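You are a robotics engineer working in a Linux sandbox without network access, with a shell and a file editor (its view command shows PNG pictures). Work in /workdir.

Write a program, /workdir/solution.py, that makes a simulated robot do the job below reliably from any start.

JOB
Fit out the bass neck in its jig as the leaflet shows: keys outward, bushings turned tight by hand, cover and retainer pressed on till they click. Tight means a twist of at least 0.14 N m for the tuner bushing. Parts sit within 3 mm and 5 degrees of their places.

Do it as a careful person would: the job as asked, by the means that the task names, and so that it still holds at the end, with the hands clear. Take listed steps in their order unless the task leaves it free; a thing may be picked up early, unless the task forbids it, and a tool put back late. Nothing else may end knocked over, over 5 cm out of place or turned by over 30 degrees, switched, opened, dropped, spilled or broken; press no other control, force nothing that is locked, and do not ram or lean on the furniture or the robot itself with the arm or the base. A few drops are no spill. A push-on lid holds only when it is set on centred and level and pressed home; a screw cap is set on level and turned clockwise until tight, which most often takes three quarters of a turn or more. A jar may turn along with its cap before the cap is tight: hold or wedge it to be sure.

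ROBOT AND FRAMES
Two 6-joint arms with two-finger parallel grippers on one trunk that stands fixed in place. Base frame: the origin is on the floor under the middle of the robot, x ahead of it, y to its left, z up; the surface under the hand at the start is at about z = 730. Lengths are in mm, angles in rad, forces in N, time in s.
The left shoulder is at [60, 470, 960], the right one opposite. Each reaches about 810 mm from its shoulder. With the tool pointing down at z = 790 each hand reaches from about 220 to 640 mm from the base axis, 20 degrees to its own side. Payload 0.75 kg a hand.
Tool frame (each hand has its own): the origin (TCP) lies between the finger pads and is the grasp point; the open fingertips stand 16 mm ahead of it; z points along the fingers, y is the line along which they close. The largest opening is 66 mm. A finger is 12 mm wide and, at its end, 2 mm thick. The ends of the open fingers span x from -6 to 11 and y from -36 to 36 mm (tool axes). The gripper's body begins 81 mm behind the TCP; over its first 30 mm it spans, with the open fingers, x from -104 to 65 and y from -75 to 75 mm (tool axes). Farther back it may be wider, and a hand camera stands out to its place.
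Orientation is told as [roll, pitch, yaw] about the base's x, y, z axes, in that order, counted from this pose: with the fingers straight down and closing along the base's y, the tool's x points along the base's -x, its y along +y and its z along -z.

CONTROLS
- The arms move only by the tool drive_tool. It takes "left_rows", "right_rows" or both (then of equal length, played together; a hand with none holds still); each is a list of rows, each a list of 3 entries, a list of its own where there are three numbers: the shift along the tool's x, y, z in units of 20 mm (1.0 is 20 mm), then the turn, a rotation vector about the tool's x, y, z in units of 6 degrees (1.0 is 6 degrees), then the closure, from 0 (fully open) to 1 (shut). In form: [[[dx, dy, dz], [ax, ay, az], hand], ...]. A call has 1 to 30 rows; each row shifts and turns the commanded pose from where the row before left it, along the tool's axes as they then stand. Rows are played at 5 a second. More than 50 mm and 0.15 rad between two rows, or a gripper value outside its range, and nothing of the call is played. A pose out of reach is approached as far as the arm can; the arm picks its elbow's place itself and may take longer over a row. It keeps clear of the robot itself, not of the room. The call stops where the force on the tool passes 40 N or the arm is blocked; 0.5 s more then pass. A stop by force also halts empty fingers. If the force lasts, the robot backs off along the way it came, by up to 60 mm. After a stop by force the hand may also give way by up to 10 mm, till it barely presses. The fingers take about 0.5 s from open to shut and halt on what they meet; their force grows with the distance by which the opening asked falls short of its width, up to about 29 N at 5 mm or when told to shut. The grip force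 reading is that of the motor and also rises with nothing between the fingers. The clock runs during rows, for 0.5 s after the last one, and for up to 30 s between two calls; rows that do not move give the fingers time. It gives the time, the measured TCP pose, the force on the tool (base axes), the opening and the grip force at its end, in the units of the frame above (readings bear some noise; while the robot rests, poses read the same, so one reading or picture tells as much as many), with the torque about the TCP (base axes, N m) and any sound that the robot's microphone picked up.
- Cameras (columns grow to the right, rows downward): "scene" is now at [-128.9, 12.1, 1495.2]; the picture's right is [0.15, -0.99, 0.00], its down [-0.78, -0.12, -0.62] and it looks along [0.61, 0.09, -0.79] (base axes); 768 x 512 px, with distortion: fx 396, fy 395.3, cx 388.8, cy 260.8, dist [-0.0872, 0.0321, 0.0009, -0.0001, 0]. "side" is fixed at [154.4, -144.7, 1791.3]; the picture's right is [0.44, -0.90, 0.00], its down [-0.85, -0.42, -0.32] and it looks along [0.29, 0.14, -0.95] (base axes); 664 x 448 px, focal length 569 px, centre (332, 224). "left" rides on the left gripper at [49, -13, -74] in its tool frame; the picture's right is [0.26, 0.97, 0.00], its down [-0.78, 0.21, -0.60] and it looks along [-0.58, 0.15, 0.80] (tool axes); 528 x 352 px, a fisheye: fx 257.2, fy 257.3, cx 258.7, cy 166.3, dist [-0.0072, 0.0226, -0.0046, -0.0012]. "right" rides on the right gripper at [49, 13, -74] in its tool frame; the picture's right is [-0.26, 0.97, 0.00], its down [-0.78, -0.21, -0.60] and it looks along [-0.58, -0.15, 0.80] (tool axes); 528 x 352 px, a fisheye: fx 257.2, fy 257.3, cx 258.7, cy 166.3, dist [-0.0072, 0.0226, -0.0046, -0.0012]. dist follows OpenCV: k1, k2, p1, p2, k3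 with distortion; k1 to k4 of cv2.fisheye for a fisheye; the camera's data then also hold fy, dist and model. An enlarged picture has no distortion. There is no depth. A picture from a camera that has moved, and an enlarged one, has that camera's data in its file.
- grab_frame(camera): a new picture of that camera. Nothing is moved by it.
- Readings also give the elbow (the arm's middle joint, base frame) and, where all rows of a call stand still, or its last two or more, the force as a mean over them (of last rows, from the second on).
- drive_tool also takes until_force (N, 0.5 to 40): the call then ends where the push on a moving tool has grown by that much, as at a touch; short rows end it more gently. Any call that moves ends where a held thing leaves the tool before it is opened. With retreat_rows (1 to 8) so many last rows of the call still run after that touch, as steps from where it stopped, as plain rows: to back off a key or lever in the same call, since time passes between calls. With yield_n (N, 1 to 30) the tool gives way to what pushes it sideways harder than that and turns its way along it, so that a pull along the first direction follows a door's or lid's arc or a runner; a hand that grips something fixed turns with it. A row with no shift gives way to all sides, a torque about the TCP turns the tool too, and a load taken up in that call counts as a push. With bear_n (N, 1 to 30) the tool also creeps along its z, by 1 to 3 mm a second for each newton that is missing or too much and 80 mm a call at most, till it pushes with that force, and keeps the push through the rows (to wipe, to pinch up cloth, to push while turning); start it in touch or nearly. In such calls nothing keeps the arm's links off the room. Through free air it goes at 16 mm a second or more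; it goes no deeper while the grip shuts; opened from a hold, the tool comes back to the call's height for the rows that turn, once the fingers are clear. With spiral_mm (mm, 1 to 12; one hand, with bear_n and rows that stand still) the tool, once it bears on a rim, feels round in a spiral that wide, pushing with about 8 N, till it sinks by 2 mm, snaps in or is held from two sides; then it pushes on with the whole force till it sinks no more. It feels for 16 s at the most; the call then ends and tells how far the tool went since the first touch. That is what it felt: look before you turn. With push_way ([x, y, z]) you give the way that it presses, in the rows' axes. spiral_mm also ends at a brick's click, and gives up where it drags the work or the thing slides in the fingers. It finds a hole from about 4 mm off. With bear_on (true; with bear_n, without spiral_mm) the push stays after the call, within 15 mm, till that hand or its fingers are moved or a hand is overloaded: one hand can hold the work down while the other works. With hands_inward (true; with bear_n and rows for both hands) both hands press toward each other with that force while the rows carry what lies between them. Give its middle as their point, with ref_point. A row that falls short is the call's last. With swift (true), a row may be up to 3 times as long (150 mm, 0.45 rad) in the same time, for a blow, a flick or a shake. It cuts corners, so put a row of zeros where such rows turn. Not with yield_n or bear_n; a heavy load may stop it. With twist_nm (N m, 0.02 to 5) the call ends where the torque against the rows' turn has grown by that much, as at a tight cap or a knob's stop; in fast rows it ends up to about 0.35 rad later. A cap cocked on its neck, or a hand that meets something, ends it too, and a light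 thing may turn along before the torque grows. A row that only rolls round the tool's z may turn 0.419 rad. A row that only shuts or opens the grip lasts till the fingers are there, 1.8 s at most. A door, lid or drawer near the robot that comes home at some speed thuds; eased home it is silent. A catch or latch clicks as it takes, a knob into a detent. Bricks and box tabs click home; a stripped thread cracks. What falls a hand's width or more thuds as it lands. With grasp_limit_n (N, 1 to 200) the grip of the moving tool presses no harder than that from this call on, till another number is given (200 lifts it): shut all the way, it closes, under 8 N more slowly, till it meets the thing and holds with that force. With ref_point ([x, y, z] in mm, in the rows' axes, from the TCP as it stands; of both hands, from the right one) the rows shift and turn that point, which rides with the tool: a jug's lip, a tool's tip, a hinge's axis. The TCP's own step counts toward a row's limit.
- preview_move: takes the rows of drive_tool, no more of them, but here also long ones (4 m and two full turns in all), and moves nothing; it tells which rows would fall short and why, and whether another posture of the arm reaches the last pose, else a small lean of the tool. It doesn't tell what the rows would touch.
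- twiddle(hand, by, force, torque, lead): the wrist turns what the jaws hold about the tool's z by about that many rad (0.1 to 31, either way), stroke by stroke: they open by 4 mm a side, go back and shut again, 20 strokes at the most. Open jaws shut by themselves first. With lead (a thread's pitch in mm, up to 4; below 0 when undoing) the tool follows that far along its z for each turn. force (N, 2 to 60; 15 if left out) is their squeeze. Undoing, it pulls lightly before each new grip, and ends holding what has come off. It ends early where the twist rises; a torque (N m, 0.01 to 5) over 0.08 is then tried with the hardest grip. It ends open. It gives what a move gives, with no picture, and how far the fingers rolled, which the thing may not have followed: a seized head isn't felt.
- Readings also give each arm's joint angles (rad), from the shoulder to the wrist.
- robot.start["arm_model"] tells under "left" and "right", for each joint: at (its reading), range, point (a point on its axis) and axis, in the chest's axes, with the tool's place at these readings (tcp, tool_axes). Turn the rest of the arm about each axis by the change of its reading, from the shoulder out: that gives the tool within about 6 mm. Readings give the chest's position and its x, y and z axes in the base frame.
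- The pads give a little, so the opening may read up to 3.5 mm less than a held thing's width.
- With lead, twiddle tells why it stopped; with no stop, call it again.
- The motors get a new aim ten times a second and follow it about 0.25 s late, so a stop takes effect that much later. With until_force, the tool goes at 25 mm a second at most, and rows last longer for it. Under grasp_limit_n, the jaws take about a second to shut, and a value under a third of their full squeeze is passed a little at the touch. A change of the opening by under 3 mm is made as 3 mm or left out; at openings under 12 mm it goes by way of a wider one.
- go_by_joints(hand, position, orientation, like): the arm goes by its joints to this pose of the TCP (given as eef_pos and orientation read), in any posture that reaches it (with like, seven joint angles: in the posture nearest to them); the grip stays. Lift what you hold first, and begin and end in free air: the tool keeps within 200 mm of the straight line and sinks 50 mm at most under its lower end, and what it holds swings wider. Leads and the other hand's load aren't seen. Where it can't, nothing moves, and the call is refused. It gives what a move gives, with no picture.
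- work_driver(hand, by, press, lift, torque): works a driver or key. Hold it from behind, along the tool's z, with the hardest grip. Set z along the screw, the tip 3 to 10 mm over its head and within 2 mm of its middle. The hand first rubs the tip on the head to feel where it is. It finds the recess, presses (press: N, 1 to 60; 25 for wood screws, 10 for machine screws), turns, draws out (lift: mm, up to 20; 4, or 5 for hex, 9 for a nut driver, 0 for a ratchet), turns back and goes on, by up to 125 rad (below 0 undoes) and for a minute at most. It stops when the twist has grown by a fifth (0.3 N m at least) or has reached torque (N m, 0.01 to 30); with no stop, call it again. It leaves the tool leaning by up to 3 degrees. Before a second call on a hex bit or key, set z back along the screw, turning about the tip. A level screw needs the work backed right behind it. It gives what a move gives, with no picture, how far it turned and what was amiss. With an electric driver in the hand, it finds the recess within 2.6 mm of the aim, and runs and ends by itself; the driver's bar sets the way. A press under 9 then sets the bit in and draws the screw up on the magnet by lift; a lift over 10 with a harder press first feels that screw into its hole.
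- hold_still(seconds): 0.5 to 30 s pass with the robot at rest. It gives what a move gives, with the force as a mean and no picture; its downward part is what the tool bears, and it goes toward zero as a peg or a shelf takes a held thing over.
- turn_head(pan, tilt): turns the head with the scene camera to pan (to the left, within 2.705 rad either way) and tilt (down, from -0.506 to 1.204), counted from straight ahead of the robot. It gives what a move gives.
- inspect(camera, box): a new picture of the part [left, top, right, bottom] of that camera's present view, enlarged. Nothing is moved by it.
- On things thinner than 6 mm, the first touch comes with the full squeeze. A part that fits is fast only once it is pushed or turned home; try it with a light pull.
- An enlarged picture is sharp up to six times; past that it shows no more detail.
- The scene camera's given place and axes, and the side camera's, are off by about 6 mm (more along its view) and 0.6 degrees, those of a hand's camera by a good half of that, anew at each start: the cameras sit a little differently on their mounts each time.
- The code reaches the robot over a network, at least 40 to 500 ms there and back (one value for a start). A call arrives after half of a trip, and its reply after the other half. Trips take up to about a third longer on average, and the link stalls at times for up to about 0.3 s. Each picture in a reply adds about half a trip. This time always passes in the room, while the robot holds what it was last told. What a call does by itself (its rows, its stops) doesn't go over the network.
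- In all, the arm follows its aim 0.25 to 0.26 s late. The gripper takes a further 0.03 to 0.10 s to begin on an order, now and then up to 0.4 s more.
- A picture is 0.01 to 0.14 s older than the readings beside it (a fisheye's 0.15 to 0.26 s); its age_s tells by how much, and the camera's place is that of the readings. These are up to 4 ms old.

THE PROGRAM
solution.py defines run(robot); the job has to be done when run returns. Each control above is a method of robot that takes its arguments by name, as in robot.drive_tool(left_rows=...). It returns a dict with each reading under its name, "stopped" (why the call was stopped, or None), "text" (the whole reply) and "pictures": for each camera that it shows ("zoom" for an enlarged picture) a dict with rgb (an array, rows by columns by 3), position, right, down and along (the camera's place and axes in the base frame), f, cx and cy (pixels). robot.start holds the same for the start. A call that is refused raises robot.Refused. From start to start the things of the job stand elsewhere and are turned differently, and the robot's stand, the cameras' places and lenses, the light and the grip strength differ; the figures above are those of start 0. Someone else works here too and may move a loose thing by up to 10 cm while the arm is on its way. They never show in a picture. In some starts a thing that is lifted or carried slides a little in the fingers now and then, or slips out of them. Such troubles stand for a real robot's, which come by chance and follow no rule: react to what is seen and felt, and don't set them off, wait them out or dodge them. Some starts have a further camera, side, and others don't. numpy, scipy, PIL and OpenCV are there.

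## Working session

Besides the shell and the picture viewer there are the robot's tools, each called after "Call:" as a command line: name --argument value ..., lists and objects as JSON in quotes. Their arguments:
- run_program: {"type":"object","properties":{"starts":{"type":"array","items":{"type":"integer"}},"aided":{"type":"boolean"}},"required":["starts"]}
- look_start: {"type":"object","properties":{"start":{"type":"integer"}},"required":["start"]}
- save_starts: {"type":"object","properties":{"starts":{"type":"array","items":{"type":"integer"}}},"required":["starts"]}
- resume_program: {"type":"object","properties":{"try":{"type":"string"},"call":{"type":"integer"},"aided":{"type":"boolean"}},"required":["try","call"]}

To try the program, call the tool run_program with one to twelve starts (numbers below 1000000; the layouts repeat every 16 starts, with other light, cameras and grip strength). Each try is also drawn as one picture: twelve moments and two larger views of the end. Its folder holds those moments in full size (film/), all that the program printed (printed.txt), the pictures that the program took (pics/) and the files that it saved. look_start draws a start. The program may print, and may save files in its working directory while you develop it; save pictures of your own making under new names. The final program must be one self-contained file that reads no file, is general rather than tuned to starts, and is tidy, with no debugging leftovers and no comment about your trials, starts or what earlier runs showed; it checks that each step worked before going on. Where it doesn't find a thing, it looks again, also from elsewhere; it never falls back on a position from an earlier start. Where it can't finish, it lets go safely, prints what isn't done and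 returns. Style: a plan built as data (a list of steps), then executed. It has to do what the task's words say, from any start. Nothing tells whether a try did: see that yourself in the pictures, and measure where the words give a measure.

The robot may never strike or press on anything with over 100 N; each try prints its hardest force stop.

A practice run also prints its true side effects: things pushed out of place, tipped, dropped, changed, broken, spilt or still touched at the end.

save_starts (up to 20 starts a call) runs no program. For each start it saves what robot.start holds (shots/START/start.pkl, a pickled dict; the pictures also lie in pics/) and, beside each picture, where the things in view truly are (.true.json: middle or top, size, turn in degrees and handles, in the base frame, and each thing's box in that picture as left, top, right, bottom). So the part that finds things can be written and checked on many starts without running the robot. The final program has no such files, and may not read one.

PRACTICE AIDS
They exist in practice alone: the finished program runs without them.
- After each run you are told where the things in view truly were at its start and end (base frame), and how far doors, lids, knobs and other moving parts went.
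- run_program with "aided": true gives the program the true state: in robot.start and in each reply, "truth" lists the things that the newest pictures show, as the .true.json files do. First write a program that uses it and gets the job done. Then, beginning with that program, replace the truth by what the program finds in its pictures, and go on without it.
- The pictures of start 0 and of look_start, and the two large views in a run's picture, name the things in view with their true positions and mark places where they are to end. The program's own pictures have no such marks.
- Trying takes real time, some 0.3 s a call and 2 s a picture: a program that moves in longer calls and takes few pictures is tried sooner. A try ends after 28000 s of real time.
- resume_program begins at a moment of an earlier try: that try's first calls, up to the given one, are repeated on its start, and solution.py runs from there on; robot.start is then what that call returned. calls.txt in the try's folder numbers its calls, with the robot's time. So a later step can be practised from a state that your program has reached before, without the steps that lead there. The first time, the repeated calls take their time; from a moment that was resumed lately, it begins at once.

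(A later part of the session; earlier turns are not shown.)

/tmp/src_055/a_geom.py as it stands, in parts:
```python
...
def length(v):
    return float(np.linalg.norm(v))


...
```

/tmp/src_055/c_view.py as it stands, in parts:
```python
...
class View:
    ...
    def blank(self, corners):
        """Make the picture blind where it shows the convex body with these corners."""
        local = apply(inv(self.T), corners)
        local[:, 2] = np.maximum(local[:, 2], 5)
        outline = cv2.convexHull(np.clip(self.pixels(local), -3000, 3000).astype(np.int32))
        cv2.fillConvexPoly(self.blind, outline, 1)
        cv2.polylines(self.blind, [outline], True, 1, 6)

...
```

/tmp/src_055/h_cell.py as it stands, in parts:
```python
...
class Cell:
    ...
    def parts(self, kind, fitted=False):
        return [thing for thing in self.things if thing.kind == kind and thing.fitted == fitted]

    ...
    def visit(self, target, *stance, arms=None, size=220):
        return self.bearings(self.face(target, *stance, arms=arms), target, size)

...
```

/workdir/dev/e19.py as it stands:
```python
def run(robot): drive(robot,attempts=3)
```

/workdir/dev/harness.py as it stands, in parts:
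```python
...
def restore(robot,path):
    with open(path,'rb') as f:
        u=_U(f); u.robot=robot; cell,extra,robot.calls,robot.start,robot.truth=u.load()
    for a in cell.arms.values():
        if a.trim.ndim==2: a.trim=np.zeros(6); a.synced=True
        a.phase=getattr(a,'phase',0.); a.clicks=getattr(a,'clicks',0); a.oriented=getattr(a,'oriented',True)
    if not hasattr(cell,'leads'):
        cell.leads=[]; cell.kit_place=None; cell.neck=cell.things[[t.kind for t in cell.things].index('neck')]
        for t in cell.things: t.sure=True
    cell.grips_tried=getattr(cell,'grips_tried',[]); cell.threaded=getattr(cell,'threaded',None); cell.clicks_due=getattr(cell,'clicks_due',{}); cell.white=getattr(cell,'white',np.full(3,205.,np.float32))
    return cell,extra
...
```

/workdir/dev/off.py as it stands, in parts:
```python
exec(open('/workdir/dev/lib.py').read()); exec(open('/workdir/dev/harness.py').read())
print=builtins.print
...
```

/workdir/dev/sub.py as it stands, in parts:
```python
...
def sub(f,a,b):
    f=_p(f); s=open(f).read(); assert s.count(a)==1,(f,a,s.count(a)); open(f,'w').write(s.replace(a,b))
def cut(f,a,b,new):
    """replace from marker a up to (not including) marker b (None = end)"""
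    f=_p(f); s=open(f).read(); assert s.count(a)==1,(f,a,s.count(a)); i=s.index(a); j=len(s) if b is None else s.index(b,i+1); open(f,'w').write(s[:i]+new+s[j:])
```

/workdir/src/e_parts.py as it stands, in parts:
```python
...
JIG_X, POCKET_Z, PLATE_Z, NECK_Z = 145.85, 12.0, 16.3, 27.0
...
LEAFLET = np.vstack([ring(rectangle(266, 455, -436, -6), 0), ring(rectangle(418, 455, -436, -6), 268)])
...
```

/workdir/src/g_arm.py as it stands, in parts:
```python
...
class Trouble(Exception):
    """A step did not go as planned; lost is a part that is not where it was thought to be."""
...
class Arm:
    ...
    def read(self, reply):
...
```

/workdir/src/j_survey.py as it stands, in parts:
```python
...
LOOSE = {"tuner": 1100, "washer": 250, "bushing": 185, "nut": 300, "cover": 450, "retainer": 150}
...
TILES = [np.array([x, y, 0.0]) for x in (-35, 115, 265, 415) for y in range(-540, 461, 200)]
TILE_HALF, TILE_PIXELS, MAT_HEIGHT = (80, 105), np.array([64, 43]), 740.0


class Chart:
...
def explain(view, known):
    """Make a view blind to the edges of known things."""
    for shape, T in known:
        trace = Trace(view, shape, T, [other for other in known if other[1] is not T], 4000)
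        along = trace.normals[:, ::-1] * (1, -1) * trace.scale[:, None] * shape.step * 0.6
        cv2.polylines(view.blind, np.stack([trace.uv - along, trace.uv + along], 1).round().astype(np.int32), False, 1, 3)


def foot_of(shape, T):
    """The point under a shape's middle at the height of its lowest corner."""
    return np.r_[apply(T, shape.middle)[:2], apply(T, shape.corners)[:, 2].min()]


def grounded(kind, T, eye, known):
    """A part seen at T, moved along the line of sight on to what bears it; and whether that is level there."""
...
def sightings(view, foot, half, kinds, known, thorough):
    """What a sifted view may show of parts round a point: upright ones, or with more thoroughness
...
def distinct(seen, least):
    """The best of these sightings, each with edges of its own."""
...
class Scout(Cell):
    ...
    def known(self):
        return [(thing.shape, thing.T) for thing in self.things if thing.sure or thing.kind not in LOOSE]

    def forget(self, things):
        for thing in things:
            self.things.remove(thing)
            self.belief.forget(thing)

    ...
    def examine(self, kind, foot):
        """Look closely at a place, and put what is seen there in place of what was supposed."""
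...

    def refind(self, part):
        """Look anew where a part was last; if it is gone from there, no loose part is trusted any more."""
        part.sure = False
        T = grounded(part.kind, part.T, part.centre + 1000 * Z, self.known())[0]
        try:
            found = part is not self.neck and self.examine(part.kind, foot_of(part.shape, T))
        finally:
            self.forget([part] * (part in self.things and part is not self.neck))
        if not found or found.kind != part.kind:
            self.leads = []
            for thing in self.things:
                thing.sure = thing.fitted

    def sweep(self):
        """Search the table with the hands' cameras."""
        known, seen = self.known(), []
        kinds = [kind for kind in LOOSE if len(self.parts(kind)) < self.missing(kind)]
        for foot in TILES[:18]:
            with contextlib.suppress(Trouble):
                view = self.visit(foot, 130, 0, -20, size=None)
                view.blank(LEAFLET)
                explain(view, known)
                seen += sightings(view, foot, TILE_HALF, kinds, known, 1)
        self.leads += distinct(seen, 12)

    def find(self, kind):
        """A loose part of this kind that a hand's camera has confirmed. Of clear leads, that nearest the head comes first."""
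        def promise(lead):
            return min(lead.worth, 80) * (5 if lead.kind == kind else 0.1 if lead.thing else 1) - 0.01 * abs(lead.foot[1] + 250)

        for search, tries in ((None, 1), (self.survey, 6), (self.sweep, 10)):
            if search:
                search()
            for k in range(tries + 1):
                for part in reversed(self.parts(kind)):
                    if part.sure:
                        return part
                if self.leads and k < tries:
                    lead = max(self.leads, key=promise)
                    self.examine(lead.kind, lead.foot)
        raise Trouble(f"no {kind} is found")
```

```bash
cd /workdir; cat > /tmp/ed1.py <<'EOF'
exec(open('/workdir/dev/sub.py').read())
cut('j_survey','    def refind(self, part):',None,'''    def refind(self, part):
        """Look anew where a part was last; if it is gone from there, no loose part is trusted any more."""
        part.sure = False
        foot = foot_of(part.shape, grounded(part.kind, part.T, part.centre + 1000 * Z, self.known())[0])
        try:
            found = part is not self.neck and self.examine(part.kind, foot)
        finally:
            self.forget([part] * (part in self.things and part is not self.neck))
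        if not found or found.kind != part.kind:
            self.leads, self.mishap = [], None if part is self.neck else foot
            for thing in self.things:
                thing.sure = thing.fitted

    def scan(self, foot, kinds):
        """What a wide view from a hand shows of such parts round a point, beside those that are accounted for."""
        try:
            view = self.visit(foot, 120, 0, -25, size=None)
        except Trouble:
            return []
        supposed = [(thing.shape, thing.T) for thing in self.things]
        view.blank(LEAFLET)
        explain(view, supposed)
        return distinct(sightings(view, foot, TILE_HALF, kinds, supposed, 1), 12)

    def look_round(self, kind):
        """Search round the place of a mishap."""
        foot, self.mishap = self.mishap * (1, 1, 0), None
        for lead in self.scan(foot, [kind])[:3]:
            if lead.worth > 25 and self.examine(kind, lead.foot):
                break

    def sweep(self, kind):
        """Search the table with the hands' cameras, from the head outward."""
        for foot in sorted(TILES[:18], key=lambda foot: length(foot - HEAD_SPOT)):
            seen = self.scan(foot, [kind])
            self.leads += seen
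            if any(one.score > 0.55 and one.worth > 70 for one in seen):
                break

    def find(self, kind):
        """A loose part of this kind that a hand's camera has confirmed. Of clear leads, that nearest the head comes first."""
        def promise(lead):
            away = np.abs(lead.foot - HEAD_SPOT)[:2]
            worth = 80 if lead.worth > 35 and (away < (70, 120)).all() else min(lead.worth, 80)
            return worth * (5 if lead.kind == kind else 0.1 if lead.thing else 1) - 0.01 * length(away)

        if self.mishap is not None and kind in LOOSE:
            self.look_round(kind)
        for search, tries in ((None, 1), (self.survey, 6), (functools.partial(self.sweep, kind), 5)):
            if search:
                search()
            for k in range(tries + 1):
                for part in reversed(self.parts(kind)):
                    if part.sure:
                        return part
                if self.leads and k < tries:
                    lead = max(self.leads, key=promise)
                    self.examine(lead.kind, lead.foot)
            if kind not in LOOSE and search:
                break
        raise Trouble(f"no {kind} is found")
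''')
sub('j_survey','TILE_HALF, TILE_PIXELS, MAT_HEIGHT = (80, 105), np.array([64, 43]), 740.0\n','TILE_HALF, TILE_PIXELS, MAT_HEIGHT = (80, 105), np.array([64, 43]), 740.0\nHEAD_SPOT = np.array([JIG_X, -250, 0])\n')
sub('dev/harness.py',"    cell.grips_tried=getattr","    cell.mishap=getattr(cell,'mishap',None); cell.grips_tried=getattr")
EOF
python3 /tmp/ed1.py; cat src/e_parts.py src/c_view.py; dev/mk dev/e19.py
```

```text
# --------------------------------------------------------------------- parts
# The kit's frame has its origin on the mat under the middle of the neck as it is delivered,
# y along the neck toward its heel and x toward the jig.

TABLE_X, TABLE_Z = -82.0, -10.0
MAT = (-64.0, 457.0, -488.0, 348.0)
JIG_X, POCKET_Z, PLATE_Z, NECK_Z = 145.85, 12.0, 16.3, 27.0
HEAD_Z, SLOT_Z, BOARD_Z, NECK_BALANCE = 15.2, 21.7, 27.0, 22.0
FACE_Z = NECK_Z + HEAD_Z
HOLES = [(23.0, -200.3), (23.0, -252.3), (23.0, -304.3), (-23.0, -238.3), (-23.0, -290.3)]
NUT_Y, COVER_Y, RETAINER_XY = -123.0, -162.2, (-13.0, -200.3)
POST_TOP, WASHER_Z, TUBE_Z, HEX_Z, TAB_Z, PIN_Z = 51.5, 2.0, 10.5, 16.8, 6.5, 8.7
PEG_Z, PEG_TOP = 8.0, 11.2
WASHER_PEGS = [at(72.0, 6.0 + 56 * k, PEG_Z) for k in range(5)]
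BUSHING_PEGS = [(64.0, -392.2), (108.0, -448.2), (152.0, -392.2), (196.0, -448.2), (240.0, -392.2)]
NUT_TRAY, COVER_FRAME, RETAINER_BLOCK = (-8.0, -392.2), (-16.0, -448.2), (42.0, -448.2)
HOLDERS = {"washer": [T[:2, 3] for T in WASHER_PEGS], "bushing": BUSHING_PEGS, "nut": [NUT_TRAY],
           "cover": [COVER_FRAME], "retainer": [RETAINER_BLOCK]}
LEAFLET = np.vstack([ring(rectangle(266, 455, -436, -6), 0), ring(rectangle(418, 455, -436, -6), 268)])
UNSEEN = (0, 0, 0)


def around(centre, half_x, half_y, radius=0.0):
    return rectangle(centre[0] - half_x, centre[0] + half_x, centre[1] - half_y, centre[1] + half_y, radius)


def hexagon(across):
    a = np.arange(6) * np.pi / 3
    return across / np.sqrt(3) * np.c_[np.cos(a), np.sin(a)]


def kit_shape():
    """The mat with its holders, the jig and the leaflet."""
    shape = Shape(2.5)
    shape.prism(rectangle(TABLE_X, 700, -1000, 900), TABLE_Z - 40, TABLE_Z, UNSEEN)
    shape.prism(rectangle(*MAT), TABLE_Z, 0, (0, 0, 0.3))
    shape.prism(rectangle(JIG_X - 37.6, JIG_X + 37.6, -188, 325, 6), 0, POCKET_Z, (0, 0, 0.4))
    shape.prism(rectangle(JIG_X - 45.9, JIG_X + 45.9, -330.2, -178.3, 6), 0, PLATE_Z, (0, 0, 1), 1)
    for x, y in HOLES:
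        shape.mark(around((JIG_X + x, y - np.sign(x) * 2.5), 13.35, 15.85), PLATE_Z, bright=-1)
    shape.prism(rectangle(JIG_X - 32, JIG_X + 32, 270.3, 314.9), POCKET_Z, NECK_Z, (0.5, 0.5, 1))
    wall = np.array([[31.2, POCKET_Z], [38.1, POCKET_Z], [38.1, 40.4], [34.5, 40.4], [31.2, 36.4]])
    for s, ends in ((1, (312.2, 273.2)), (-1, (273.2, 312.2))):
        shape.loft(*[np.c_[JIG_X + s * wall[:, 0], np.full(5, y), wall[:, 1]] for y in ends])
    shape.prism(around(NUT_TRAY, 28.4, 8.95, 2), 0, 4.4, (0, 0, 1), 1)
    shape.prism(around(COVER_FRAME, 7, 13.5, 1), 0, 9.3, UNSEEN)
    shape.prism(around(RETAINER_BLOCK, 6.95, 6.95, 2), 0, 9.3, (0, 0, 1), 1)
    for x, y in BUSHING_PEGS:
        shape.prism(circle(4.1, x, y, 12), 0, 7.9, (0, 0.5, 1), 1)
    for x, y in (T[:2, 3] for T in WASHER_PEGS):
        shape.prism(circle(7.2, x, y, 12), 0, PEG_Z, UNSEEN).prism(circle(5.05, x, y, 12), PEG_Z, PEG_TOP, (0, 0, 1), 1)
    return shape.loft(*np.split(LEAFLET, 2), UNSEEN).done()


def neck_half_width(y):
    return 22.4 + 8.0 * (y + 119.9) / 449.2


def neck_shape():
    shape = Shape(2.5)
    tip = rounded([[-41.7, -310.5], [41.7, -331], [41.7, -179], [-41.7, -205.3]], 6)[:10]
    outline = np.vstack([tip, [[41.7, -179], [22.6, -145.3], [-22.6, -145.3], [-41.7, -205.3]]])
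    shape.prism(outline, 0, HEAD_Z, (0, 0, 1))
    for x, y in HOLES:
        shape.mark(circle(7.33, x, y), HEAD_Z, bright=-1)
    shape.mark(circle(2.3, *RETAINER_XY, 12), HEAD_Z, bright=-1).mark(around((0, COVER_Y), 3.8, 9.35), HEAD_Z, bright=-1)
    shape.loft(ring(rectangle(-22.6, 22.6, -145.3, -126.1), HEAD_Z), ring(rectangle(-22.5, 22.5, -129, -126.1), 25), UNSEEN)
    shape.prism(rectangle(-22.5, 22.5, -145.3, -119.9), 0, HEAD_Z, UNSEEN)
    shape.prism(rectangle(-22.5, 22.5, -126.1, -119.9), HEAD_Z, SLOT_Z, UNSEEN)
    shape.prism(np.array([[-22.3, -119.9], [22.3, -119.9], [30.3, 329.3], [-30.3, 329.3]]), 0, BOARD_Z, (0, 0, 0.4))
    for y in -120.1 + 635.4 * (1 - 2 ** (-np.arange(1, 22) / 12)):
        w = neck_half_width(y) - 1.5
        for s in (1, -1):
            shape.line((-w, y + 1.05 * s, BOARD_Z + 0.7), (w, y + 1.05 * s, BOARD_Z + 0.7), Z, Z, weight=0.4, bright=-s)
    return shape.done()


def tuner_shape():
    """Its origin is under the post; the key points along x."""
    def shaft(radius, x0, x1):
        return [np.c_[np.full(12, x), circle(radius, -11.4, 9, 12)] for x in (x0, x1)]

    key = np.array([[31.8, -6.6], [47, -15.1], [55.5, -12.1], [55.5, 12.1], [47, 15.1], [31.8, 6.6]]) - (0, 11.4)
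    shape = Shape(1.5)
    shape.prism(circle(12.9, n=32), 0, 15, (0.3, 0.3, 1)).prism(rectangle(-12.8, 12.8, -17.9, -5.2, 2.5), 0, 15, (0.3, 0.3, 1))
    shape.prism(circle(6.8), 15, 18.7, (0.3, 0, 0.5)).prism(circle(4.6), 18.7, 40, (0, 1, 0))
    shape.prism(circle(3.6), 40, 47, UNSEEN).prism(circle(4.7), 47, 50.5, (0, 1, 0.5))
    shape.loft(ring(circle(4.7), 50.5), ring(circle(3.6), POST_TOP), (0, 0, 1))
    shape.loft(*shaft(4.2, 12, 16.7), (0, 0.5, 0.3)).loft(*shaft(2.5, 16.7, 33), (0, 0.5, 0))
    return shape.prism(rounded(key, 3), 6.5, 11.4, (0.2, 0, 1)).done()


def washer_shape():
    shape = Shape(1.0).prism(circle(10.75, n=32), 0, 1.5, (0.3, 0, 0.5))
    shape.loft(ring(circle(10.75, n=32), 1.5), ring(circle(10.25, n=32), WASHER_Z), (0, 0, 1))
    return shape.mark(circle(6.3), WASHER_Z).done()


def bushing_shape():
    shape = Shape(1.0).prism(circle(5.9), 0, TUBE_Z, (0.5, 0.5, 0)).prism(hexagon(18.9), TUBE_Z, HEX_Z, (0.5, 0.3, 1))
    shape.prism(circle(9.3), HEX_Z, 17.4, (0, 0, 1))
    return shape.mark(circle(5.0), 17.4).mark(circle(5.0), 0, face=-Z).done()


def nut_shape():
    shape = Shape(1.0).prism(around((0, 0), 22.5, 2.5), 0, 9, (0.5, 0.5, 1))
    for x, side in itertools.product(np.arange(-2, 3) * 9.0, (1, -1)):
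        shape.line((x + 0.7 * side, -2.5, 9), (x + 0.7 * side, 2.5, 9), Z, Z)
    return shape.done()


def cover_shape():
    """Its wide end points along y."""
    def outline(less):
        narrow, wide, half = 5.85 - less, 10.8 - less, 15.4 - less
        return rounded([[-narrow, -half], [narrow, -half], [wide, half], [-wide, half]], 2.5 - less)

    shape = Shape(1.0).prism(around((0, 0), 2.8, 8.4), 0, TAB_Z, (0.5, 0.5, 0))
    shape.prism(outline(0), TAB_Z, 9.7, (1, 0, 0.3))
    return shape.loft(ring(outline(0), 9.7), ring(outline(0.6), 10.3), (0, 0, 0.7)).done()


def retainer_shape():
    shape = Shape(1.0).loft(ring(circle(1.2, n=12), 0.2), ring(circle(2.0, n=12), 1.0), (0.5, 0.5, 0))
    shape.prism(circle(2.0, n=12), 1.0, PIN_Z, (0, 1, 0)).prism(circle(4.6, n=16), PIN_Z, 11.4, (0.4, 0.5, 0))
    shape.prism(circle(8.0), 11.4, 17.2, (1, 1, 0.5))
    return shape.loft(ring(circle(8.0), 17.2), ring(circle(7.0), 18.4), (0, 0, 0.6)).done()


def finger_shape(side, padded=False):
    """One finger in the tool's frame, with the hand shut: as it looks, or padded as far as it touches things."""
    def section(x0, x1, y0, y1, z):
        return ring(rectangle(x0, x1, *sorted((side * y0, side * y1))), z)

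    root, tip = section(-21.7, 19.3, 5.5, 27, -40), section(-1.5, 8.9, 0, 0.7, 16)
    sections = [root, section(-3.5, 10.5, 0.15, 2.4, 14.3), tip] if padded else [root, tip]
    shape = Shape(1.5)
    for lower, upper in zip(sections, sections[1:]):
        shape.loft(lower, upper, (0, 1, 1))
    return shape.loft(section(-29, 27, 7, 30, -81), section(-29, 27, 5.5, 27, -40), UNSEEN).done()


def palm_shape():
    """The gripper's body and its camera in the tool's frame, with some room round them."""
    shape = Shape(12).prism(rectangle(-108, 69, -79, 79), -200, -77)
    return shape.prism(rectangle(30, 72, -36, 36), -77, -63).done()


SHAPES = {"kit": kit_shape(), "neck": neck_shape(), "tuner": tuner_shape(), "washer": washer_shape(),
          "bushing": bushing_shape(), "nut": nut_shape(), "cover": cover_shape(), "retainer": retainer_shape(),
          "finger": finger_shape(1), "thumb": finger_shape(-1), "palm": palm_shape(),
          "padded finger": finger_shape(1, True), "padded thumb": finger_shape(-1, True)}
# ------------------------------------------------------------------ pictures


class View:
    """A picture with its camera; T is the camera's pose (right, down, along)."""

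    def __init__(self, picture):
        u, _, v = np.linalg.svd(np.array([picture["right"], picture["down"], picture["along"]]).T)
        self.T = pose(u @ v, picture["position"])
        self.f = np.array([picture["f"], picture.get("fy", picture["f"])])
        self.c = np.array([picture["cx"], picture["cy"]]) - 0.5
        self.model = picture.get("model")
        self.k = picture.get("dist")
        self.rgb = np.asarray(picture["rgb"])
        self.size = np.array(self.rgb.shape[1::-1])
        self.image = cv2.GaussianBlur(self.rgb.astype(np.float32), (0, 0), 0.7)
        self.blind = np.zeros(self.rgb.shape[:2], np.uint8)
        self.gate = np.ones(self.rgb.shape[:2], np.float32)

    @property
    def eye(self):
        return self.T[:3, 3]

    def pixels(self, local):
        k = self.k
        if self.model == "fisheye":
            r = np.hypot(local[..., 0], local[..., 1]) + 1e-9
            t = np.minimum(np.arctan2(r, local[..., 2]), 1.5)
            s = t * t
            scale = t * (1 + s * (k[0] + s * (k[1] + s * (k[2] + s * k[3])))) / r
            return local[..., :2] * scale[..., None] * self.f + self.c
        u = local[..., :2] / np.maximum(local[..., 2:], 1e-3)
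        if self.model == "radial":
            x, y = u[..., 0], u[..., 1]
            s = x * x + y * y
            scale = 1 + s * (k[0] + s * (k[1] + s * k[4]))
            u = np.stack([x * scale + 2 * k[2] * x * y + k[3] * (s + 2 * x * x),
                          y * scale + k[2] * (s + 2 * y * y) + 2 * k[3] * x * y], -1)
        return u * self.f + self.c

    def project(self, points):
        return self.pixels((np.asarray(points, float) - self.eye) @ self.T[:3, :3])

    def within(self, uv, border=3):
        """Which pixels lie in the picture and outside its blind parts."""
        ok = ((uv > border) & (uv < self.size - 1 - border)).all(-1)
        whole = np.where(ok[..., None], uv + 0.5, 0).astype(int)
        return ok & (self.blind[whole[..., 1], whole[..., 0]] == 0)

    def sample(self, uv, image=None):
        uv = np.asarray(uv, np.float32)
        flat = uv.reshape(-1, uv.shape[-2] if uv.ndim > 2 else 1, 2)
        image = self.image if image is None else image
        parts = [cv2.remap(image, flat[k:k + 30000], None, cv2.INTER_LINEAR, borderMode=cv2.BORDER_REPLICATE)
                 for k in range(0, len(flat), 30000)]
        return np.concatenate(parts).reshape(uv.shape[:-1] + image.shape[2:])

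    def blank(self, corners):
        """Make the picture blind where it shows the convex body with these corners."""
        local = apply(inv(self.T), corners)
        local[:, 2] = np.maximum(local[:, 2], 5)
        outline = cv2.convexHull(np.clip(self.pixels(local), -3000, 3000).astype(np.int32))
        cv2.fillConvexPoly(self.blind, outline, 1)
        cv2.polylines(self.blind, [outline], True, 1, 6)

    def edges(self, uv, normals, bright, reach, keep=4):
        """Offsets and strengths (0 to 1) of the best edges that cross each search line."""
        steps = np.arange(-reach - 2, reach + 3.0)
        line = uv[:, None] + steps[:, None] * normals[:, None]
        aside = 1.2 * normals[:, None, ::-1] * (1, -1)
        one, two = self.sample(line + aside), self.sample(line - aside)
        colour = (one + two + self.sample(line)) / 3
        across = np.linalg.norm(colour[:, 2:] - colour[:, :-2], axis=2) / 2
        along = np.linalg.norm(one - two, axis=2)[:, 1:-1] / 2.4
        a, b, c = across[:, :-2], across[:, 1:-1], across[:, 2:]
        contrast = b / (2.0 + 0.04 * colour[:, 2:-2].mean(2))
        strength = contrast ** 2 / (1 + contrast ** 2) / (1 + (along[:, 1:-1] / (0.4 * b + 0.3)) ** 4)
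        strength *= ((b >= a) & (b > c) & self.within(line[:, 2:-2], 1)) * self.sample(line[:, 2:-2], self.gate)
        strength *= (colour[:, 3:-1] - colour[:, 1:-3]).sum(2) * bright[:, None] >= 0
        offsets = steps[2:-2] + 0.5 * (a - c) / np.minimum(a - 2 * b + c, -1e-6)
        best = np.argsort(-strength, 1)[:, :keep]
        strength = np.take_along_axis(strength, best, 1)
        return np.where(strength > 0, np.take_along_axis(offsets, best, 1), 0), strength


class Trace:
    """The edge points of a shape at a pose that one view shows."""

    def __init__(self, view, shape, T, others=(), most=500):
        rows = shape.showing(apply(inv(T), view.eye))
        rows = rows[view.within(view.project(apply(T, rows[:, :3])))]
        for other, place in others:
            back = inv(place)
            rows = rows[~other.hides(apply(back @ T, rows[:, :3]), apply(back, view.eye))]
        stride = len(rows) // most + 1
        rows = rows[::stride]
        self.view, self.points, self.bright = view, rows[:, :3], rows[:, 14]
        world = apply(T, self.points)
        self.uv = view.project(world)
        tangents = view.project(world + rows[:, 3:6] @ T[:3, :3].T * 0.1) - self.uv
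        self.normals = unit(tangents)[:, ::-1] * (1, -1)
        self.span = np.linalg.norm(tangents, axis=1) * 10 * rows[:, 13] * stride
        slopes = np.stack([((view.project(world + 0.1 * e) - self.uv) * self.normals).sum(1) * 10
                           for e in np.eye(3)], 1)
        self.scale = np.linalg.norm(slopes, axis=1)
        self.jacobian = np.c_[slopes, np.cross(world - T[:3, 3], slopes)]
        self.offsets = self.strength = np.zeros((0, 1))

    def search(self, reach):
        if len(self.uv):
            self.offsets, self.strength = self.view.edges(self.uv, self.normals, self.bright, int(reach))
        return self

    def moved(self, T):
        return ((self.view.project(apply(T, self.points)) - self.uv) * self.normals).sum(1)

    def pull(self, moved, blur):
        """For each point: how far its edge lies, and how sure that match is."""
        misses = self.offsets - moved[:, None]
        weights = self.strength * np.exp(-0.5 * (misses / blur[:, None]) ** 2)
        total = weights.sum(1)
        return (weights * misses).sum(1) / (total + 1e-9), total / (total + 0.15)

    def support(self):
        """Per point, how well an edge of the picture backs it up (0 to 1)."""
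        self.search(3)
        slack = np.hypot(0.9, 0.25 * self.scale)
        return (self.strength * np.exp(-0.5 * (self.offsets / slack[:, None]) ** 2)).max(1)


class Fit:
    """A pose, what the edges alone tell about it, the share of them found and their length."""

    def __init__(self, T, information, score, span):
        self.T, self.information, self.score, self.span = T, information, score, span


def rate(traces):
    """The share of the traced edges that the pictures back up, and their length."""
    span = sum(trace.span.sum() for trace in traces)
    return (sum(trace.support() @ trace.span for trace in traces) / span if span else 0.0), span


def refine(views, shape, T, prior, cov, others=(), blurs=(4.0, 2.0, 1.0), noise=0.12):
    """Draw a shape from the pose T onto the pictures' edges; prior and cov tell what is expected."""
    def traces():
        return [trace for trace in (Trace(view, shape, T, others) for view in views) if len(trace.uv)]

    firmness = np.linalg.inv(cov)
    for blur in blurs:
        searched = [trace.search(2.5 * blur + 2) for trace in traces()]
        for _ in range(4):
            information, drive = np.zeros((6, 6)), firmness @ gap(T, prior)
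            for trace in searched:
                miss, sure = trace.pull(trace.moved(T), np.hypot(blur, 0.2 * trace.scale))
                weight = sure * trace.span / 12 / (0.15 * blur ** 2 + (noise * trace.scale) ** 2)
                information += trace.jacobian.T @ (trace.jacobian * weight[:, None])
                drive += trace.jacobian.T @ (weight * miss)
            T = nudged(T, 1.3 * np.linalg.solve(firmness + information, drive))
    return Fit(T, information, *rate(traces()))


def match(view, shape, prior, cov, others=(), tries=24):
    """The best fit near the expected pose, from as many first guesses as its doubt calls for."""
    trace = Trace(view, shape, prior, others)
    if trace.span.sum() < 30:
        return Fit(prior, np.zeros((6, 6)), 0.0, 0.0)
    doubt = np.sqrt(np.average(((trace.jacobian @ cov) * trace.jacobian).sum(1), weights=trace.span))
    blurs = [b for b in (12.0, 8.0, 5.0, 3.0) if b < 1.5 * doubt][-4:] + [2.0, 1.0]
    guesses = np.random.default_rng(0).multivariate_normal(np.zeros(6), cov, int(np.clip(doubt - 2, 0, tries)))
    fits = [refine([view], shape, nudged(prior, guess), prior, 3 * cov, others, blurs)
            for guess in [np.zeros(6), *guesses]]
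    firmness = np.linalg.inv(cov)
    return max(fits, key=lambda fit: fit.score * min(1.0, 1.3 * fit.span / trace.span.sum())
               - 0.002 * gap(prior, fit.T) @ firmness @ gap(prior, fit.T))
```

```bash
cd /workdir; echo 'def run(robot): drive(robot,attempts=4)' > dev/e19.py; dev/mk dev/e19.py; rm -rf /tmp/src_056; cp -r src /tmp/src_056; python3 -m pyflakes solution.py 2>/dev/null | head
```

```text
(no output)
```

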